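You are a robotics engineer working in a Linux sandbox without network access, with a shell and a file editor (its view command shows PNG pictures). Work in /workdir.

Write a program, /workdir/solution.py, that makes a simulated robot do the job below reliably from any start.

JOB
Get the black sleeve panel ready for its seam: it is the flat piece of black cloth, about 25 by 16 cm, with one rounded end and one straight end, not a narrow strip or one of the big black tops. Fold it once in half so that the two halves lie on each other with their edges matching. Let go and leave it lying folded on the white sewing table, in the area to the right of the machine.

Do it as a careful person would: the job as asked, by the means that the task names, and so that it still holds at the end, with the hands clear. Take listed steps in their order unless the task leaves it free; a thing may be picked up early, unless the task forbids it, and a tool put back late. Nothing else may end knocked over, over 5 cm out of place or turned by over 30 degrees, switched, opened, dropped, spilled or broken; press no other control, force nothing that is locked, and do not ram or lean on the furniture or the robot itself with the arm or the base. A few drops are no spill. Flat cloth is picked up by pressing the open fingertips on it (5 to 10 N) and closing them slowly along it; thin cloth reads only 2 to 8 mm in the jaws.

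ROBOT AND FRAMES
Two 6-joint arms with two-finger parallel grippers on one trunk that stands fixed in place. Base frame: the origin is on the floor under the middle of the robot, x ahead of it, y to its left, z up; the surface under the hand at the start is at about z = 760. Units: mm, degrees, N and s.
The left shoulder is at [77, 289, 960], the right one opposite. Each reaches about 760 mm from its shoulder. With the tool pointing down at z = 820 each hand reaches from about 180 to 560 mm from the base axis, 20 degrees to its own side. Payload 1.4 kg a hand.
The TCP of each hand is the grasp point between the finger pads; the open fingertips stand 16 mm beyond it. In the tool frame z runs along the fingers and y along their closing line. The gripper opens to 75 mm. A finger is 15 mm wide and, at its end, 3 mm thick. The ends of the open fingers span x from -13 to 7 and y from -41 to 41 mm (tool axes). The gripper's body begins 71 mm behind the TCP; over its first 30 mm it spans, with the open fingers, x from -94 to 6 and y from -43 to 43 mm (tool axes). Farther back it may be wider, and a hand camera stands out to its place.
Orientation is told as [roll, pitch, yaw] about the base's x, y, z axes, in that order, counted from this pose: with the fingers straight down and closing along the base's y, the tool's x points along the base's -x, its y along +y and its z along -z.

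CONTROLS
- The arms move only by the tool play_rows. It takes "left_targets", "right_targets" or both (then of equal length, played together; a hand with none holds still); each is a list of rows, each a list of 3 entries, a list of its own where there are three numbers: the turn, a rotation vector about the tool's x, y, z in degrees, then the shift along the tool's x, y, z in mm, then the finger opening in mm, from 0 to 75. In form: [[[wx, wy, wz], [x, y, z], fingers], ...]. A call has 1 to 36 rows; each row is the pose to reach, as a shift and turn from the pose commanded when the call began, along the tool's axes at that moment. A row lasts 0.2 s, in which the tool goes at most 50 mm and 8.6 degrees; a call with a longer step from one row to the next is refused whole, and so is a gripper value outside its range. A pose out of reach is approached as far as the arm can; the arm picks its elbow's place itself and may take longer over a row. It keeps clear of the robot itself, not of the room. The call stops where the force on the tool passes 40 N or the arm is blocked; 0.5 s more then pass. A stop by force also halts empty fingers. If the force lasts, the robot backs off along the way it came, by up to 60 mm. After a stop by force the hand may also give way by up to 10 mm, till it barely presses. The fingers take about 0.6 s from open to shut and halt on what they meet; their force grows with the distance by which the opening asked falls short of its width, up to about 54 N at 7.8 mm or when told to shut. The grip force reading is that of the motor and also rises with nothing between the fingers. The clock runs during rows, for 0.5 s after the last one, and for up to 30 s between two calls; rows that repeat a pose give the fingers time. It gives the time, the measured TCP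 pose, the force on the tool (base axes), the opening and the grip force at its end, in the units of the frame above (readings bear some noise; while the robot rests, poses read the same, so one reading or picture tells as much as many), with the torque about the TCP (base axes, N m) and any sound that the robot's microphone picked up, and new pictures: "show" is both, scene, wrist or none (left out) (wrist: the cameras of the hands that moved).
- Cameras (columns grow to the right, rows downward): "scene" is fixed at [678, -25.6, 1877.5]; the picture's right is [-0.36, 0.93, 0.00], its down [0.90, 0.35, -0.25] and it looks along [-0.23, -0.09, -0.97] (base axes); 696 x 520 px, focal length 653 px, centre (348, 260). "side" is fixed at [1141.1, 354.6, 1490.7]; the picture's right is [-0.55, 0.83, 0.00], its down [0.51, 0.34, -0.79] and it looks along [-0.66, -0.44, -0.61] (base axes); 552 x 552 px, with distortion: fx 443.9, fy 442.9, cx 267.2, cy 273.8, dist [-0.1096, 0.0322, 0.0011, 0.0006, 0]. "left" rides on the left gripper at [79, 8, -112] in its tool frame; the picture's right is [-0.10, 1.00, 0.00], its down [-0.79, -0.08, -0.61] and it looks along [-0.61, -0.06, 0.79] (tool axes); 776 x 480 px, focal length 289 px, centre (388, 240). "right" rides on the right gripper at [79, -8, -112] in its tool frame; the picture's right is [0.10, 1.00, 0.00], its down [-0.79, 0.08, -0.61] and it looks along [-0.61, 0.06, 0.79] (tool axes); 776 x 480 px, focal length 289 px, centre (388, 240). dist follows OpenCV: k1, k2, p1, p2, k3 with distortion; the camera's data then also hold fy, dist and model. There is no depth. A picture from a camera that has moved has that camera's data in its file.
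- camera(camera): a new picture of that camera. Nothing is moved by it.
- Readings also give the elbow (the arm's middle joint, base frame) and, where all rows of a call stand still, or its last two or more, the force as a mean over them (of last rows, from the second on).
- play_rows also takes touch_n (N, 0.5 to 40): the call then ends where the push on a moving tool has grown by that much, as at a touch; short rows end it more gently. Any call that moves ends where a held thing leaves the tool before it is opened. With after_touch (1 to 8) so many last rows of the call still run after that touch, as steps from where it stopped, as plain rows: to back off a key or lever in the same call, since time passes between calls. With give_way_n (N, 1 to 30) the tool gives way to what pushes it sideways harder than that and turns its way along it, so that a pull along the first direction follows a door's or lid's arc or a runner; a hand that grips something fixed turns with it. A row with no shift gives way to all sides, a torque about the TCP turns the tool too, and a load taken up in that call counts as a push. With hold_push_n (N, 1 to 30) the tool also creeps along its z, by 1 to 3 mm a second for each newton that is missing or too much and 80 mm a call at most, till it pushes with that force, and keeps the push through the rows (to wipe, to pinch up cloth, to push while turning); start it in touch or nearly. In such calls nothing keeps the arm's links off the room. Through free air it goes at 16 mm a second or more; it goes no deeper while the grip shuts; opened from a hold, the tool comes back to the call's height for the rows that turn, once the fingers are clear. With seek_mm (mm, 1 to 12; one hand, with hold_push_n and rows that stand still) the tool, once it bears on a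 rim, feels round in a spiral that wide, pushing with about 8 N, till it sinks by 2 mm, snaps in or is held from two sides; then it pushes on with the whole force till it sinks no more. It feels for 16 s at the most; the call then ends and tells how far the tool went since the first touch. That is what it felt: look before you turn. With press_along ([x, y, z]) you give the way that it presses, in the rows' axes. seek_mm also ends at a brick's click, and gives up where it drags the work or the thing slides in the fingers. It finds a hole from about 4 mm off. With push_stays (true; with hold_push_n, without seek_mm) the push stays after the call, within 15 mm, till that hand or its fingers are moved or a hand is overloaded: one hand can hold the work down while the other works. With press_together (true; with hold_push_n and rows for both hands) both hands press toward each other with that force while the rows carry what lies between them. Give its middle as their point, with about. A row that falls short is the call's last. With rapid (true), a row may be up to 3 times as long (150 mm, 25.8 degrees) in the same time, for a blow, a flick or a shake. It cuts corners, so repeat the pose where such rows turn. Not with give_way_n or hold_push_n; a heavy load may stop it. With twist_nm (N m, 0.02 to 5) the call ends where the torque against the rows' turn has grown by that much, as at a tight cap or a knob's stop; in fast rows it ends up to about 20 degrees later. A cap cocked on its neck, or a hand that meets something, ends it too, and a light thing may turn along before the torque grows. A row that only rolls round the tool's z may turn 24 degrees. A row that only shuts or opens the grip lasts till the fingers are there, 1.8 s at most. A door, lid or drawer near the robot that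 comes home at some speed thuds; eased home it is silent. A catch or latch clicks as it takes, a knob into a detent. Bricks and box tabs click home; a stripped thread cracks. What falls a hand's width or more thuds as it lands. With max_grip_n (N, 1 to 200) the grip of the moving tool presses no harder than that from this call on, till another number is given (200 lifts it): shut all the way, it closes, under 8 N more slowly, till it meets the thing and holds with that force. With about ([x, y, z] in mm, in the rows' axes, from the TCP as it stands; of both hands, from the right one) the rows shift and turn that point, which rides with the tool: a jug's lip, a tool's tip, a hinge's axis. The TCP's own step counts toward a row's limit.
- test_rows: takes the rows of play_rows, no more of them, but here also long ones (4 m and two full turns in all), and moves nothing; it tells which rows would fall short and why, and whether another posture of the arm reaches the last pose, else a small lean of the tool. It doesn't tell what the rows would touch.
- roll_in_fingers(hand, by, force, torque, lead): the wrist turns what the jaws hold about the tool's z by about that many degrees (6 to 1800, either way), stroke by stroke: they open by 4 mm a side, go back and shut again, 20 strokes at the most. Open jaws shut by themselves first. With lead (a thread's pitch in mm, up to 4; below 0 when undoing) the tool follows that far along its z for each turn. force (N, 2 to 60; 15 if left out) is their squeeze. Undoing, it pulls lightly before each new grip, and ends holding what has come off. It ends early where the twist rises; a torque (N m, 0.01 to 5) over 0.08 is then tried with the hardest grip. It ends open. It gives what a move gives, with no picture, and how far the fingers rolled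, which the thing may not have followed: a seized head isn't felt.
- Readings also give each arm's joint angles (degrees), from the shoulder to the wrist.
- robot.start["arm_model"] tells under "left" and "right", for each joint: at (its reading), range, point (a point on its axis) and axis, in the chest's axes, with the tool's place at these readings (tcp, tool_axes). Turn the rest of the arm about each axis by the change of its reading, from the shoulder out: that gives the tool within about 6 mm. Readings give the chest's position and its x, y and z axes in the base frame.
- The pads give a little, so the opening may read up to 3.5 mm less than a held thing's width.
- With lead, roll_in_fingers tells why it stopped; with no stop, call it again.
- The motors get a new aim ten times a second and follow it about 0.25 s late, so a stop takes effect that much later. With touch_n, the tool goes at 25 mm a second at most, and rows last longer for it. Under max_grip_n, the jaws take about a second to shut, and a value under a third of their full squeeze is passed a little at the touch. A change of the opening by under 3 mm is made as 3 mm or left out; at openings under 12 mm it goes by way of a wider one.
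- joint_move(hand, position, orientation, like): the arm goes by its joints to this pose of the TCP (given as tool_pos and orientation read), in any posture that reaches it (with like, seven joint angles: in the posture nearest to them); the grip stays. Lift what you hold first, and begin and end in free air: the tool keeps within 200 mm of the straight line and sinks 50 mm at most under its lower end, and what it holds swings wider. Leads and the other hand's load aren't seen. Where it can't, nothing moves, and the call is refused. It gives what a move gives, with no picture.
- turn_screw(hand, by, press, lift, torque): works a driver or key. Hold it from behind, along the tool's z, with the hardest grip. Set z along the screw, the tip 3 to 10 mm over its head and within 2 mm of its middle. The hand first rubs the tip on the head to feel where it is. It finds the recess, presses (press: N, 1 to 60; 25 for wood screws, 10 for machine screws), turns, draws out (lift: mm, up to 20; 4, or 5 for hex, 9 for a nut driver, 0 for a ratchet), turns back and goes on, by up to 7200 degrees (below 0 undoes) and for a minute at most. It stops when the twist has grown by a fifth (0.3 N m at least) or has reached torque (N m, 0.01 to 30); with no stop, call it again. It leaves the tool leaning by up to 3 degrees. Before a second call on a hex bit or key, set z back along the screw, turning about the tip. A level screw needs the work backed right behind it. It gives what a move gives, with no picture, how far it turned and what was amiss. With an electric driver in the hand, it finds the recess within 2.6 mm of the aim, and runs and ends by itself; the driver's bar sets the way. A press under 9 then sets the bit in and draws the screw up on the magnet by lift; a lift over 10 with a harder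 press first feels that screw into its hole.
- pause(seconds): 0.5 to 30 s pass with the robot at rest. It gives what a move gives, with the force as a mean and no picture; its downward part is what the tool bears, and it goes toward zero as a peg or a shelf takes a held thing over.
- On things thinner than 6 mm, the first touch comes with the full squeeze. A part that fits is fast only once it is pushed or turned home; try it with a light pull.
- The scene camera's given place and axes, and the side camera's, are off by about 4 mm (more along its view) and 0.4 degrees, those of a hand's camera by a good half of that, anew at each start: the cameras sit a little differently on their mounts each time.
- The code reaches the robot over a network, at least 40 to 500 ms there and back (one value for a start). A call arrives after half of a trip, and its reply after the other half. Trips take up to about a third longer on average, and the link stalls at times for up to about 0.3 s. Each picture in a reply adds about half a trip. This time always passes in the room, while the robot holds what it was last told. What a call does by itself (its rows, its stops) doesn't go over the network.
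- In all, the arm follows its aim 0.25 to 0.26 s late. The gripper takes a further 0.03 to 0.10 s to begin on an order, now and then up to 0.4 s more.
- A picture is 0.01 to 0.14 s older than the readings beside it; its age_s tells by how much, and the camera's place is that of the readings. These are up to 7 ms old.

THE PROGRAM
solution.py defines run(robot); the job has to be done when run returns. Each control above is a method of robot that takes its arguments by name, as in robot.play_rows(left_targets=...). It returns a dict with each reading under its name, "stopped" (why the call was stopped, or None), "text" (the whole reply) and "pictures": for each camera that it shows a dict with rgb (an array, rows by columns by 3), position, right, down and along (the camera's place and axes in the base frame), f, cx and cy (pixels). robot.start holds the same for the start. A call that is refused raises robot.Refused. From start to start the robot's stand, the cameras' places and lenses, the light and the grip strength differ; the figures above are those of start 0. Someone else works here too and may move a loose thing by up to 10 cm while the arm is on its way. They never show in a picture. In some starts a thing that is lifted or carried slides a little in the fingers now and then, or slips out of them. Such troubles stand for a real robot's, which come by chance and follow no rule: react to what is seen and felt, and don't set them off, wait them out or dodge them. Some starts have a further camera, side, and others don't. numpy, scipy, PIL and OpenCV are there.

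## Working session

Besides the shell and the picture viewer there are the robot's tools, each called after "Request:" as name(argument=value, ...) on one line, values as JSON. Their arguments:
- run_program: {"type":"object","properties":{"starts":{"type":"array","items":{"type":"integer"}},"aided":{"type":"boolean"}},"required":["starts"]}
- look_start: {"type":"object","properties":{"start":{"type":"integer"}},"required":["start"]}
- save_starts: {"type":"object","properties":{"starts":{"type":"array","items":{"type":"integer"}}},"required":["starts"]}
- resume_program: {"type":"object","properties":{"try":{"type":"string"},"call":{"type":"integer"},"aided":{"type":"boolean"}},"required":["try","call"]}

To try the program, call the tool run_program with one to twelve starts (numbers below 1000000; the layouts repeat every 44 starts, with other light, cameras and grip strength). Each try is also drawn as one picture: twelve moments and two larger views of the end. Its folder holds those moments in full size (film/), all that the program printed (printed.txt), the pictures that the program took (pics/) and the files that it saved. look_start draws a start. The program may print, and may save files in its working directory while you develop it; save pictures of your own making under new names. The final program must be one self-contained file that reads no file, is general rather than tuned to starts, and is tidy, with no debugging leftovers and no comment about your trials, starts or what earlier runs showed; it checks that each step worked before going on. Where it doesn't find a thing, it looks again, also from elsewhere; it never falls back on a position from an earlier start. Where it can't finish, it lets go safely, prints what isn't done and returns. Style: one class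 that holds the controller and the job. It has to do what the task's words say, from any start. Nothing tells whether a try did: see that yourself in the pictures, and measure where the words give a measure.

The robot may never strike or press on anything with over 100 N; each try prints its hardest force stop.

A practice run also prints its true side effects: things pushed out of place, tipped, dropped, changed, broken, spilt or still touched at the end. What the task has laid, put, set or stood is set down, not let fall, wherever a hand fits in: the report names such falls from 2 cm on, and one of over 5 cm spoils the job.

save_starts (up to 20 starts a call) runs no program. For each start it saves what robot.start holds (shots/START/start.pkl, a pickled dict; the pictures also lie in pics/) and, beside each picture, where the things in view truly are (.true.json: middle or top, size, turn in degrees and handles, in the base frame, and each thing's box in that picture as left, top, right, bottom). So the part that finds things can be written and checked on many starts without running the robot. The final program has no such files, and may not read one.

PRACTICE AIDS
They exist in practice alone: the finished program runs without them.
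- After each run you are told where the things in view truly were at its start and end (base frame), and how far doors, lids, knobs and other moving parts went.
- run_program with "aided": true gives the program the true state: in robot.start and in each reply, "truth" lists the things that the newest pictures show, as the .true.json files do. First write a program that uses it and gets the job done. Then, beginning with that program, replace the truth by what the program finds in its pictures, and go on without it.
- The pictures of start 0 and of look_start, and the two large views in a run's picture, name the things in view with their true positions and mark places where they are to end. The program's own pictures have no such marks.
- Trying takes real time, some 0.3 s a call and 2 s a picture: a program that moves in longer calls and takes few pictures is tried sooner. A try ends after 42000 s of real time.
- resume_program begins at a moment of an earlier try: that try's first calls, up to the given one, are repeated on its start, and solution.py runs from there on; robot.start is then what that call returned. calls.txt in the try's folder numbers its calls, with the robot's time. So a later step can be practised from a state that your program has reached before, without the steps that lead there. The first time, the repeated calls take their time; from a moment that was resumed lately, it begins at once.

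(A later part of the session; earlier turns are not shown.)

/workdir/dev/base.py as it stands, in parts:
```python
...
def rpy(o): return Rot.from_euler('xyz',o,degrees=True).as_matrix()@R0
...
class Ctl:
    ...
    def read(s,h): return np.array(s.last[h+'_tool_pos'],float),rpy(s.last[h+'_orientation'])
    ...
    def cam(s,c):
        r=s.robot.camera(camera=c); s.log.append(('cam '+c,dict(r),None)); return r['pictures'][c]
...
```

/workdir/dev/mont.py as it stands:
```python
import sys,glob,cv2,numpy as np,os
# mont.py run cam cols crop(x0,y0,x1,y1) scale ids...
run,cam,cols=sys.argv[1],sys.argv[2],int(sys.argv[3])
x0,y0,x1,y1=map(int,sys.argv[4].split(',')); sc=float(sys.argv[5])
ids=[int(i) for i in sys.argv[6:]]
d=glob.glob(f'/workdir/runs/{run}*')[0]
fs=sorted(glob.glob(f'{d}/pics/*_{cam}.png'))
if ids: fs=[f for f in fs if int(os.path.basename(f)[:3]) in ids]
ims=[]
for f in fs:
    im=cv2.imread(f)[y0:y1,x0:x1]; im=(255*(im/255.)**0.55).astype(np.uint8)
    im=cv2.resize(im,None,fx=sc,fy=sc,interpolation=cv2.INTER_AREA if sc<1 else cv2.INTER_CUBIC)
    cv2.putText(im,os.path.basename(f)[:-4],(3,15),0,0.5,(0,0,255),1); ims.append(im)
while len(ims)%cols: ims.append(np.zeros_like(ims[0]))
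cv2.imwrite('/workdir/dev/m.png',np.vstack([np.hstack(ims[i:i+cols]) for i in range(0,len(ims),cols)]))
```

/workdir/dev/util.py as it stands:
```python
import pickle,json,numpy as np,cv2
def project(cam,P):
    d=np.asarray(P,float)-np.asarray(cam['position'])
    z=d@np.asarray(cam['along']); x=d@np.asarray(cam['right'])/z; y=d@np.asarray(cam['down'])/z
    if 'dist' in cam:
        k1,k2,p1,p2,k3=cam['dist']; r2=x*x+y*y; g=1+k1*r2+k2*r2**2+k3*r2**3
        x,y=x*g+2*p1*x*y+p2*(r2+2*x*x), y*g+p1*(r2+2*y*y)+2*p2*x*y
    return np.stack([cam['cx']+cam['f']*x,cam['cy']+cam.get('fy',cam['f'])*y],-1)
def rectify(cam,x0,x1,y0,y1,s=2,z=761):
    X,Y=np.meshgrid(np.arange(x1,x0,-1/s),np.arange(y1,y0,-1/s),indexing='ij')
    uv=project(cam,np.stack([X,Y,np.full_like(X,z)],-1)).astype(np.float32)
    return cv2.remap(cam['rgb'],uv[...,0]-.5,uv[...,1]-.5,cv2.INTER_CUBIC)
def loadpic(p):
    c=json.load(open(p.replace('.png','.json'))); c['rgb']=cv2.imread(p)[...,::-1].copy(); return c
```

Request:
run_program(starts=[1,3], aided=true)

```text
start 1: the program ran to its end; ended at 27 s after 28 calls; force stops 0; side effects: none; picture: runs/004_start1/film.png
truly, at the start (base frame, mm): cut sleeve panel middle [480.0, -20.0, 761.0], its own corners [[414.0, -132.0, 761.0], [545.0, -131.0, 761.0], [559.0, 43.0, 761.0], [406.0, 50.0, 761.0]], 100% lying open; sewing table wing top [620.0, -20.0, 760.0], turned -90.0 degrees; feather trim middle [488.0, 280.0, 761.0], its own corners [[470.0, 409.0, 761.0], [470.0, 151.0, 761.0], [500.0, 149.0, 761.0], [500.0, 411.0, 761.0]], 100% lying open; feather trim middle [558.0, 275.0, 761.0], its own corners [[545.0, 401.0, 761.0], [550.0, 148.0, 761.0], [580.0, 152.0, 761.0], [575.0, 399.0, 761.0]], 100% lying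 open; handwheel middle [565.0, 458.0, 910.0], turned to 0.0 degrees (shut 0.0, open 360.0); iron heat dial middle [625.0, -420.0, 848.0], turned to 0.0 degrees (shut 0.0, open 270.0); iron cord middle [671.0, -326.0, 769.0]
truly, at the end (base frame, mm): cut sleeve panel middle [480.0, -20.0, 761.0], its own corners [[414.0, -132.0, 761.0], [545.0, -131.0, 761.0], [559.0, 43.0, 761.0], [406.0, 50.0, 761.0]], 100% lying open; sewing table wing top [620.0, -20.0, 760.0], turned -90.0 degrees; feather trim middle [488.0, 280.0, 761.0], its own corners [[470.0, 409.0, 761.0], [470.0, 151.0, 761.0], [500.0, 149.0, 761.0], [500.0, 411.0, 761.0]], 100% lying open; feather trim middle [558.0, 275.0, 761.0], its own corners [[545.0, 401.0, 761.0], [550.0, 148.0, 761.0], [580.0, 152.0, 761.0], [575.0, 399.0, 761.0]], 100% lying open; lint brush middle [680.0, 207.0, 765.0], turned -82.0 degrees; iron cord middle [671.0, -326.0, 769.0]; iron heat dial middle [625.0, -420.0, 848.0], turned to 0.0 degrees (shut 0.0, open 270.0); iron middle [610.0, -420.0, 845.0], turned 0.0 degrees; silicone iron rest middle [610.0, -420.0, 764.0], turned -90.0 degrees; thread cone middle [835.0, 15.0, 817.0], turned -90.0 degrees; side table isolator middle [827.0, 131.0, 812.0], turned to 90.0 degrees (shut 0.0, open 90.0); thread cone middle [840.0, -75.0, 817.0], turned -90.0 degrees; mug middle [845.0, -180.0, 807.0], turned 110.0 degrees; bobbin middle [674.0, 346.0, 768.0], turned -90.0 degrees; empty bobbin middle [644.0, 380.0, 768.0], turned -90.0 degrees; sewing machine plug middle [826.0, 240.0, 812.0], turned -90.0 degrees
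truly, parts that move: handwheel turns from 0 (shut) to 360 (open) degrees: 0 at the start, 0 to 0 on the way, 0 at the end; iron heat dial turns from 0 (shut) to 270 (open) degrees: 0 at the start, 0 to 0 on the way, 0 at the end; reverse lever turns from 0 (shut) to 24 (open) degrees: -0 at the start, -0 to -0 on the way, -0 at the end; stitch length dial turns from -90 (shut) to 90 (open) degrees: 0 at the start, 0 to 0 on the way, 0 at the end; table drawer slides from 0 (shut) to 280 (open) mm: 0 at the start, 0 to 0 on the way, 0 at the end; side table isolator turns from 0 (shut) to 90 (open) degrees: 90 at the start, 90 to 90 on the way, 90 at the end
25.  80.] rd [530.0, -133.8, 862.2] [-0.4, -24.6, 80.1] F [-0.1, -0.6, 0.4] w 30.0 g 0.0
cal t=13.9 st=None
   l cmd [551.3  45.  830. ] [  0. -25. -80.] rd [547.9, 47.7, 834.6] [-0.1, -24.7, -79.6] F [-5.1, 2.3, 1.1] w 30.0 g 0.1
   r cmd [ 542. -130.  830.] [  0. -25.  80.] rd [538.6, -132.1, 830.8] [0.0, -24.4, 79.9] F [-7.0, -1.7, -0.1] w 30.0 g 0.0
cal t=15.2 st=None
   l cmd [551.3  45.  805. ] [  0. -25. -80.] rd [552.6, 44.7, 812.0] [0.8, -25.2, -80.0] F [0.3, -0.4, 1.7] w 30.0 g 0.2
   r cmd [ 542. -130.  805.] [  0. -25.  80.] rd [543.8, -130.5, 811.6] [-1.1, -24.9, 80.3] F [-1.2, 0.3, 1.9] w 30.0 g 0.0
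cal t=16.7 st=None
   l cmd [551.3  45.  830. ] [  0. -25. -80.] rd [552.5, 45.5, 827.6] [0.0, -24.7, -79.6] F [8.4, -2.7, 0.8] w 30.0 g 0.0
   r cmd [ 542. -130.  830.] [  0. -25.  80.] rd [540.4, -132.3, 824.3] [0.3, -24.2, 79.7] F [-1.4, 0.1, -1.6] w 30.0 g 0.0
cal t=18.4 st=None
   l cmd [480.  45. 850.] [ 22.2 -26.8 -89.8] rd [479.0, 46.5, 844.3] [22.1, -26.8, -90.0] F [-4.8, 3.6, -0.2] w 30.0 g 0.0
   r cmd [ 480. -130.  850.] [-22.2 -26.8  89.8] rd [479.7, -130.8, 844.6] [-21.2, -26.7, 89.6] F [5.5, 1.3, -0.6] w 30.0 g 0.0
cal t=20.2 st=None
   l cmd [408.7  45.  820. ] [ 44.4 -25.1 -99.6] rd [409.4, 43.0, 819.2] [43.9, -25.5, -99.7] F [2.8, -2.7, -0.7] w 30.0 g 0.1
   r cmd [ 418. -130.  820.] [-44.4 -25.1  99.6] rd [419.3, -128.8, 817.2] [-43.6, -24.9, 99.2] F [4.7, 0.8, -4.0] w 30.0 g 0.2
cal t=21.3 st=None
   l cmd [408.7  45.  805. ] [ 44.4 -25.1 -99.6] rd [409.9, 42.5, 809.0] [44.5, -25.8, -99.9] F [0.2, 0.2, 1.9] w 30.0 g 0.1
   r cmd [ 418. -130.  805.] [-44.4 -25.1  99.6] rd [420.9, -127.5, 808.6] [-44.6, -25.3, 99.7] F [0.6, -0.3, 2.7] w 30.0 g 0.0
cal t=23.5 st=None
   l cmd [408.7  45.  830. ] [  0. -25. -80.] rd [407.3, 44.6, 832.5] [0.4, -25.2, -80.3] F [-3.2, 2.0, 0.1] w 30.0 g 0.2
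   r cmd [ 418. -130.  830.] [  0. -25.  80.] rd [417.0, -129.8, 832.8] [-0.8, -25.0, 80.4] F [-4.4, -0.8, 0.4] w 30.0 g 0.0
cal t=24.9 st=None
   l cmd [408.7  45.  805. ] [  0. -25. -80.] rd [411.2, 42.4, 810.4] [0.5, -25.2, -80.2] F [-0.1, -0.6, 2.9] w 30.0 g 0.1
   r cmd [ 418. -130.  805.] [  0. -25.  80.] rd [419.6, -129.8, 811.2] [-0.8, -25.1, 80.3] F [-4.5, 0.5, 1.3] w 30.0 g 0.0
cal t=27.1 st=None
   l cmd [480.  45. 860.] [ -0. -25. -60.] rd [478.3, 44.3, 861.7] [0.0, -25.5, -60.5] F [-1.9, 1.1, -0.4] w 30.0 g 0.1
   r cmd [ 480. -130.  860.] [  0. -25.  60.] rd [478.2, -127.2, 862.8] [-0.1, -25.5, 60.8] F [-4.8, -1.1, -0.3] w 30.0 g 0.1

start 3: the program ran to its end; ended at 41 s after 28 calls; force stops 0; side effects: none; picture: runs/004_start3/film.png
truly, at the start (base frame, mm): cut sleeve panel middle [430.0, -70.0, 761.0], its own corners [[364.0, -182.0, 761.0], [495.0, -181.0, 761.0], [509.0, -7.0, 761.0], [356.0, 0.0, 761.0]], 100% lying open; sewing table wing top [570.0, -70.0, 760.0], turned -90.0 degrees; iron cord middle [621.0, -376.0, 769.0]; iron heat dial middle [575.0, -470.0, 848.0], turned to 0.0 degrees (shut 0.0, open 270.0); feather trim middle [438.0, 230.0, 761.0], its own corners [[420.0, 359.0, 761.0], [420.0, 101.0, 761.0], [450.0, 99.0, 761.0], [450.0, 361.0, 761.0]], 100% lying open; iron middle [560.0, -470.0, 845.0], turned 0.0 degrees; silicone iron rest middle [560.0, -470.0, 764.0], turned -90.0 degrees; feather trim middle [508.0, 225.0, 761.0], its own corners [[495.0, 351.0, 761.0], [500.0, 98.0, 761.0], [530.0, 102.0, 761.0], [525.0, 349.0, 761.0]], 100% lying open; mug middle [795.0, -230.0, 807.0], turned 110.0 degrees; thread cone middle [790.0, -125.0, 817.0], turned -90.0 degrees; lint brush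 middle [630.0, 157.0, 765.0], turned -82.0 degrees; handwheel middle [515.0, 408.0, 910.0], turned to 0.0 degrees (shut 0.0, open 360.0); iron plug middle [788.0, -400.0, 810.0], turned -90.0 degrees; thread cone middle [785.0, -35.0, 817.0], turned -90.0 degrees
truly, at the end (base frame, mm): cut sleeve panel middle [430.0, -70.0, 761.0], its own corners [[364.0, -182.0, 761.0], [495.0, -181.0, 761.0], [509.0, -7.0, 761.0], [356.0, 0.0, 761.0]], 100% lying open; sewing table wing top [570.0, -70.0, 760.0], turned -90.0 degrees; feather trim middle [438.0, 230.0, 761.0], its own corners [[420.0, 359.0, 761.0], [420.0, 101.0, 761.0], [450.0, 99.0, 761.0], [450.0, 361.0, 761.0]], 100% lying open; feather trim middle [508.0, 225.0, 761.0], its own corners [[495.0, 351.0, 761.0], [500.0, 98.0, 761.0], [530.0, 102.0, 761.0], [525.0, 349.0, 761.0]], 100% lying open; lint brush middle [630.0, 157.0, 765.0], turned -82.0 degrees; iron cord middle [621.0, -376.0, 769.0]; iron heat dial middle [575.0, -470.0, 848.0], turned to 0.0 degrees (shut 0.0, open 270.0); iron middle [560.0, -470.0, 845.0], turned 0.0 degrees; silicone iron rest middle [560.0, -470.0, 764.0], turned -90.0 degrees; thread cone middle [785.0, -35.0, 817.0], turned -90.0 degrees; side table isolator middle [777.0, 81.0, 812.0], turned to 90.0 degrees (shut 0.0, open 90.0); thread cone middle [790.0, -125.0, 817.0], turned -90.0 degrees; bobbin middle [624.0, 296.0, 768.0], turned -90.0 degrees; mug middle [795.0, -230.0, 807.0], turned 110.0 degrees; empty bobbin middle [594.0, 330.0, 768.0], turned -90.0 degrees; bobbin tray middle [610.0, 330.0, 767.0], turned -90.0 degrees
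truly, parts that move: iron heat dial turns from 0 (shut) to 270 (open) degrees: 0 at the start, 0 to 0 on the way, 0 at the end; handwheel turns from 0 (shut) to 360 (open) degrees: 0 at the start, 0 to 0 on the way, 0 at the end; reverse lever turns from 0 (shut) to 24 (open) degrees: -0 at the start, -0 to -0 on the way, -0 at the end; power switch turns from -14 (shut) to 14 (open) degrees: 14 at the start, 14 to 14 on the way, 14 at the end; stitch length dial turns from -90 (shut) to 90 (open) degrees: 0 at the start, 0 to 0 on the way, 0 at the end; sew button slides from 0 (shut) to 3 (open) mm: -0 at the start, -0 to -0 on the way, -0 at the end; bobbin winder latch turns from 0 (shut) to 26 (open) degrees: 0 at the start, 0 to 0 on the way, 0 at the end; side table isolator turns from 0 (shut) to 90 (open) degrees: 90 at the start, 90 to 90 on the way, 90 at the end
25.  80.] rd [477.3, -182.3, 863.1] [-0.3, -24.4, 80.3] F [-4.5, -1.0, -0.5] w 30.0 g 0.2
cal t=22.3 st=None
   l cmd [501.3  -5.  830. ] [  0. -25. -80.] rd [499.1, -4.8, 833.5] [0.0, -24.6, -79.8] F [-8.3, 5.0, -1.3] w 30.0 g 0.0
   r cmd [ 492. -180.  830.] [  0. -25.  80.] rd [488.5, -181.2, 832.6] [0.0, -24.6, 80.0] F [-5.4, -1.3, -0.6] w 30.0 g 0.0
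cal t=24.3 st=None
   l cmd [501.3  -5.  805. ] [  0. -25. -80.] rd [503.1, -6.8, 813.1] [0.8, -25.3, -80.1] F [1.2, -0.9, 0.7] w 30.0 g 0.0
   r cmd [ 492. -180.  805.] [  0. -25.  80.] rd [493.8, -179.7, 812.0] [-0.9, -24.9, 80.4] F [-0.8, 0.4, 1.6] w 30.0 g 0.0
cal t=26.4 st=None
   l cmd [501.3  -5.  830. ] [  0. -25. -80.] rd [497.7, -3.3, 819.6] [-0.8, -24.0, -79.4] F [-1.3, 0.2, -2.3] w 30.0 g 0.1
   r cmd [ 492. -180.  830.] [  0. -25.  80.] rd [486.7, -181.2, 821.2] [1.2, -24.2, 79.5] F [0.7, 0.9, -1.9] w 30.0 g 0.0
cal t=28.8 st=None
   l cmd [430.  -5. 850.] [ 22.2 -26.8 -89.8] rd [430.6, -4.8, 846.1] [21.3, -26.5, -89.7] F [4.9, -3.4, -0.7] w 30.0 g 0.0
   r cmd [ 430. -180.  850.] [-22.2 -26.8  89.8] rd [431.2, -180.1, 848.6] [-21.5, -26.6, 89.7] F [3.6, 0.9, -0.5] w 30.0 g 0.1
cal t=31.2 st=None
   l cmd [358.7  -5.  820. ] [ 44.4 -25.1 -99.6] rd [360.4, -5.7, 819.2] [44.0, -25.2, -99.4] F [2.7, -1.2, -0.2] w 30.0 g 0.0
   r cmd [ 368. -180.  820.] [-44.4 -25.1  99.6] rd [370.7, -178.2, 823.3] [-44.7, -25.2, 100.0] F [1.1, -0.3, 3.5] w 30.0 g 0.0
cal t=32.9 st=None
   l cmd [358.7  -5.  805. ] [ 44.4 -25.1 -99.6] rd [360.4, -6.3, 808.5] [44.3, -25.5, -99.6] F [0.4, 0.4, 2.0] w 30.0 g 0.1
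   r cmd [ 368. -180.  805.] [-44.4 -25.1  99.6] rd [368.7, -180.1, 806.8] [-44.4, -25.2, 99.8] F [-0.1, 0.1, 5.0] w 30.0 g 0.1
cal t=35.8 st=None
   l cmd [358.7  -5.  830. ] [ -0. -25. -80.] rd [356.8, -3.4, 832.2] [0.5, -24.9, -80.4] F [-4.1, 2.8, 0.2] w 30.0 g 0.1
   r cmd [ 368. -180.  830.] [  0. -25.  80.] rd [366.5, -180.9, 831.3] [-0.3, -24.8, 80.1] F [-3.1, 0.1, -0.3] w 30.0 g 0.0
cal t=37.9 st=None
   l cmd [358.7  -5.  805. ] [ -0. -25. -80.] rd [359.9, -6.9, 810.4] [0.7, -25.2, -80.4] F [2.0, -2.4, 0.8] w 30.0 g 0.0
   r cmd [ 368. -180.  805.] [  0. -25.  80.] rd [369.8, -180.0, 809.2] [-0.6, -25.0, 80.2] F [0.1, 0.5, 2.6] w 30.0 g 0.0
cal t=40.7 st=None
   l cmd [430.  -5. 860.] [  0. -25. -60.] rd [427.6, -7.0, 862.3] [0.2, -25.6, -60.8] F [-4.6, 2.2, -0.1] w 30.0 g 0.0
   r cmd [ 430. -180.  860.] [  0. -25.  60.] rd [429.5, -179.0, 861.4] [0.0, -25.3, 60.7] F [-3.2, -0.6, -0.4] w 30.0 g 0.2
```

```bash
cd /workdir; grep -A1 TEST runs/004_start1/printed.txt | grep -v '^--' | cut -c1-250; python3 dev/mont.py 004_start1 right 3 0,0,776,480 0.7 1 2 4 5 8 11 12 14 15
```

```text
TEST far 90 10 left hand would fall short: row 1 (row 1: the arm can't take that pose from this posture; short by 46.0 mm and 4.0 degrees; no clear posture reaches the last pose from here; it does with the tool turned by [0.0, -15.0, 3.0] degrees abo
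TEST far 90 20 left hand would fall short: row 1 (row 1: the arm can't take that pose from this posture; short by 15.0 mm and 1.0 degrees; no clear posture reaches the last pose from here; it does with the tool turned by [0.0, -14.0, 5.0] degrees abo
TEST far 90 30 every row is in reach
TEST far 70 10 left hand would fall short: row 1 (row 1: the arm can't take that pose from this posture; short by 44.0 mm and 4.0 degrees; no clear posture reaches the last pose from here; it does with the tool turned by [-6.0, -13.0, 2.0] degrees ab
TEST far 70 20 every row is in reach
TEST far 70 30 every row is in reach
TEST far 50 10 left hand would fall short: row 1 (row 1: the arm can't take that pose from this posture; short by 40.0 mm and 8.0 degrees; no clear posture reaches the last pose from here; it does with the tool turned by [-1.0, -15.0, 2.0] degrees ab
TEST far 50 20 every row is in reach
TEST far 50 30 every row is in reach
TEST near 90 20 every row is in reach
TEST near 90 30 every row is in reach
TEST near 70 20 every row is in reach
TEST near 70 30 every row is in reach
cal t=12.5 st=None
```

View /workdir/dev/m.png

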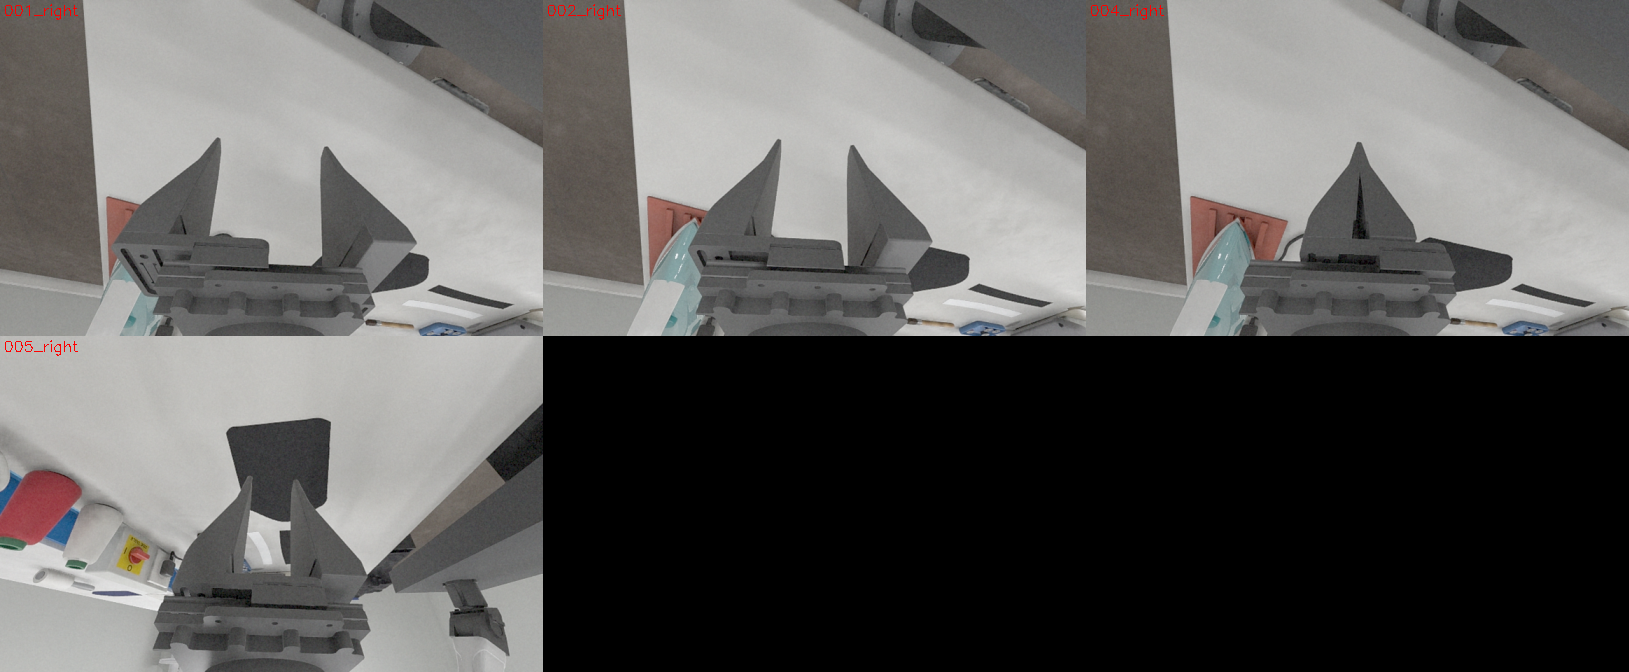

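```bash
cd /workdir; ls runs/004_start1/pics | grep png | tr '\n' ' '; cat > dev/mont.py <<'E'
import sys,glob,cv2,numpy as np,os
# mont.py run cams(comma) cols crop(x0,y0,x1,y1) scale ids...
run,cams,cols=sys.argv[1],sys.argv[2].split(','),int(sys.argv[3])
x0,y0,x1,y1=map(int,sys.argv[4].split(',')); sc=float(sys.argv[5])
ids=[int(i) for i in sys.argv[6:]]
d=glob.glob(f'/workdir/runs/{run}*')[0]
fs=[f for cam in cams for f in sorted(glob.glob(f'{d}/pics/*_{cam}.png'))]
if ids: fs=[f for f in fs if int(os.path.basename(f)[:3]) in ids]
ims=[]
for f in fs:
    im=cv2.imread(f)[y0:y1,x0:x1]; im=im/np.percentile(im,97); im=(255*np.clip(im,0,1)**0.5).astype(np.uint8)
    im=cv2.resize(im,None,fx=sc,fy=sc,interpolation=cv2.INTER_AREA if sc<1 else cv2.INTER_CUBIC)
    cv2.putText(im,os.path.basename(f)[:-4],(3,15),0,0.5,(0,0,255),1); ims.append(im)
while len(ims)%cols: ims.append(np.zeros_like(ims[0]))
cv2.imwrite('/workdir/dev/m.png',np.vstack([np.hstack(ims[i:i+cols]) for i in range(0,len(ims),cols)]))
E
python3 dev/mont.py 004_start1 right,left 4 0,0,776,480 0.55 19 21 23 25
```

```text
000_left.png 000_right.png 000_scene.png 000_side.png 001_left.png 001_right.png 001_scene.png 002_left.png 002_right.png 003_left.png 003_right.png 004_left.png 004_right.png 005_left.png 005_right.png 005_scene.png 019_left.png 019_right.png 020_left.png 020_right.png 022_left.png 022_right.png 022_scene.png 023_left.png 023_right.png 024_left.png 024_right.png 025_left.png 025_right.png 026_left.png 026_right.png 026_scene.png 027_left.png 027_right.png 028_left.png 028_right.png 028_scene.png 029_left.png 029_right.png 
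```

View /workdir/dev/m.png

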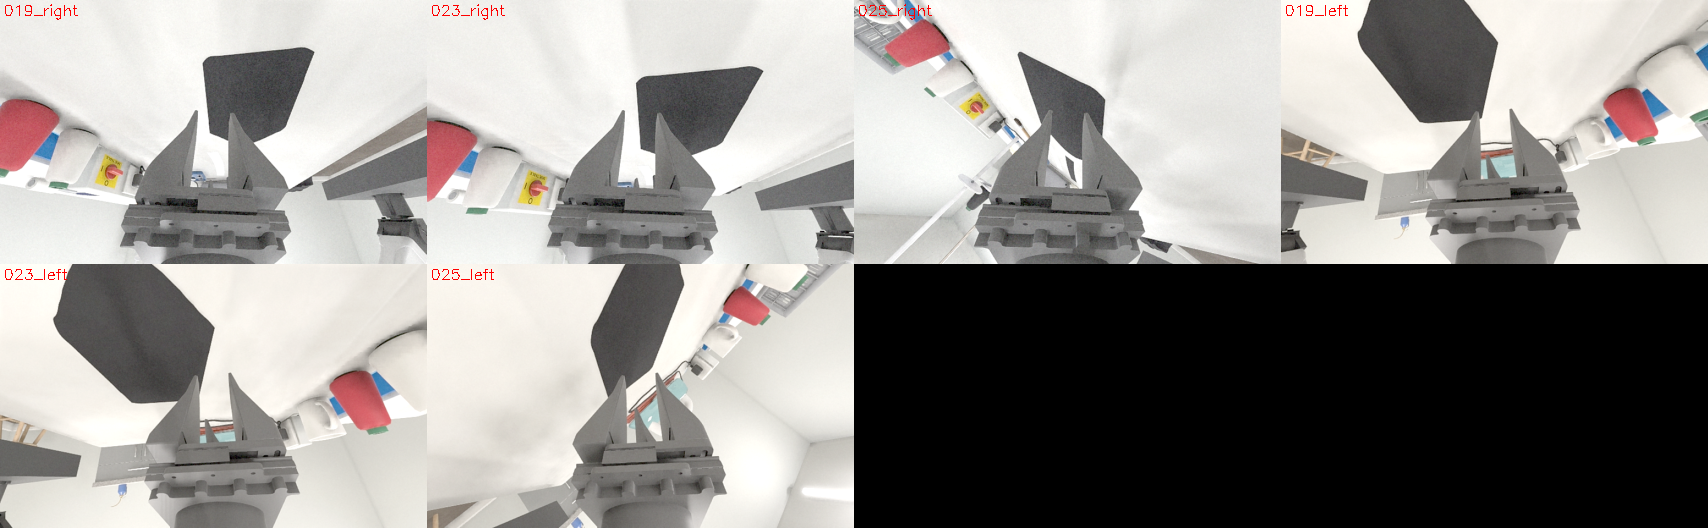

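```bash
cd /workdir/dev; cat > g.py <<'E'
from util import *
exec(open('base.py').read())
L=pickle.load(open('../runs/004_start1/log.pkl','rb'))
out=[]
for k in (1,3,4):
  row=[]
  for h in ('right','left'):
    r=L[k][1]; cam=r['pictures'][h]
    p=np.array(r[h+'_tool_pos']); R=rpy(r[h+'_orientation']); w=r[h+'_gripper_width']
    print(h,w,(R.T@(cam['position']-p)).round(2),(R.T@np.array([cam['right'],cam['down'],cam['along']]).T).T.round(3).tolist())
    im=(255*(cam['rgb']/255.)**.6).astype(np.uint8)
    im=cv2.resize(im,None,fx=2,fy=2,interpolation=cv2.INTER_CUBIC)
    for s in (-1,1):
        for q in [(7,w/2,16),(0,w/2,16),(-13,w/2,16),(7,w/2+3,16),(6,w/2,-20),(6,w/2,-55),(6,w/2+26,-55),(6,43,-71),(-94,w/2,-71)]:
            uv=project(cam,p+R@(np.array(q)*[1,s,1]))*2
            cv2.circle(im,tuple(int(x) for x in uv),2,(255,0,0),-1)
    row.append(im[340:860,280:1280])
  out.append(np.hstack(row))
cv2.imwrite('m.png',cv2.resize(np.vstack(out),None,fx=.8,fy=.8,interpolation=cv2.INTER_AREA)[...,::-1])
E
python3 g.py
```

```text
right 74.9 [  79.48   -7.98 -112.05] [[0.099, 0.995, 0.0], [-0.786, 0.078, -0.613], [-0.61, 0.061, 0.79]]
left 74.9 [  79.65    7.06 -111.43] [[-0.096, 0.995, 0.0], [-0.787, -0.076, -0.612], [-0.61, -0.059, 0.791]]
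right 25.1 [  79.34   -7.87 -111.92] [[0.098, 0.995, -0.0], [-0.787, 0.078, -0.612], [-0.609, 0.06, 0.791]]
left 25.1 [  79.95    7.21 -111.56] [[-0.096, 0.995, -0.0], [-0.787, -0.076, -0.612], [-0.609, -0.059, 0.791]]
right 0.0 [  79.29   -8.   -112.02] [[0.099, 0.995, -0.0], [-0.787, 0.078, -0.612], [-0.609, 0.061, 0.791]]
left 0.0 [  79.7     7.16 -111.63] [[-0.096, 0.995, 0.001], [-0.787, -0.076, -0.612], [-0.609, -0.059, 0.791]]
```

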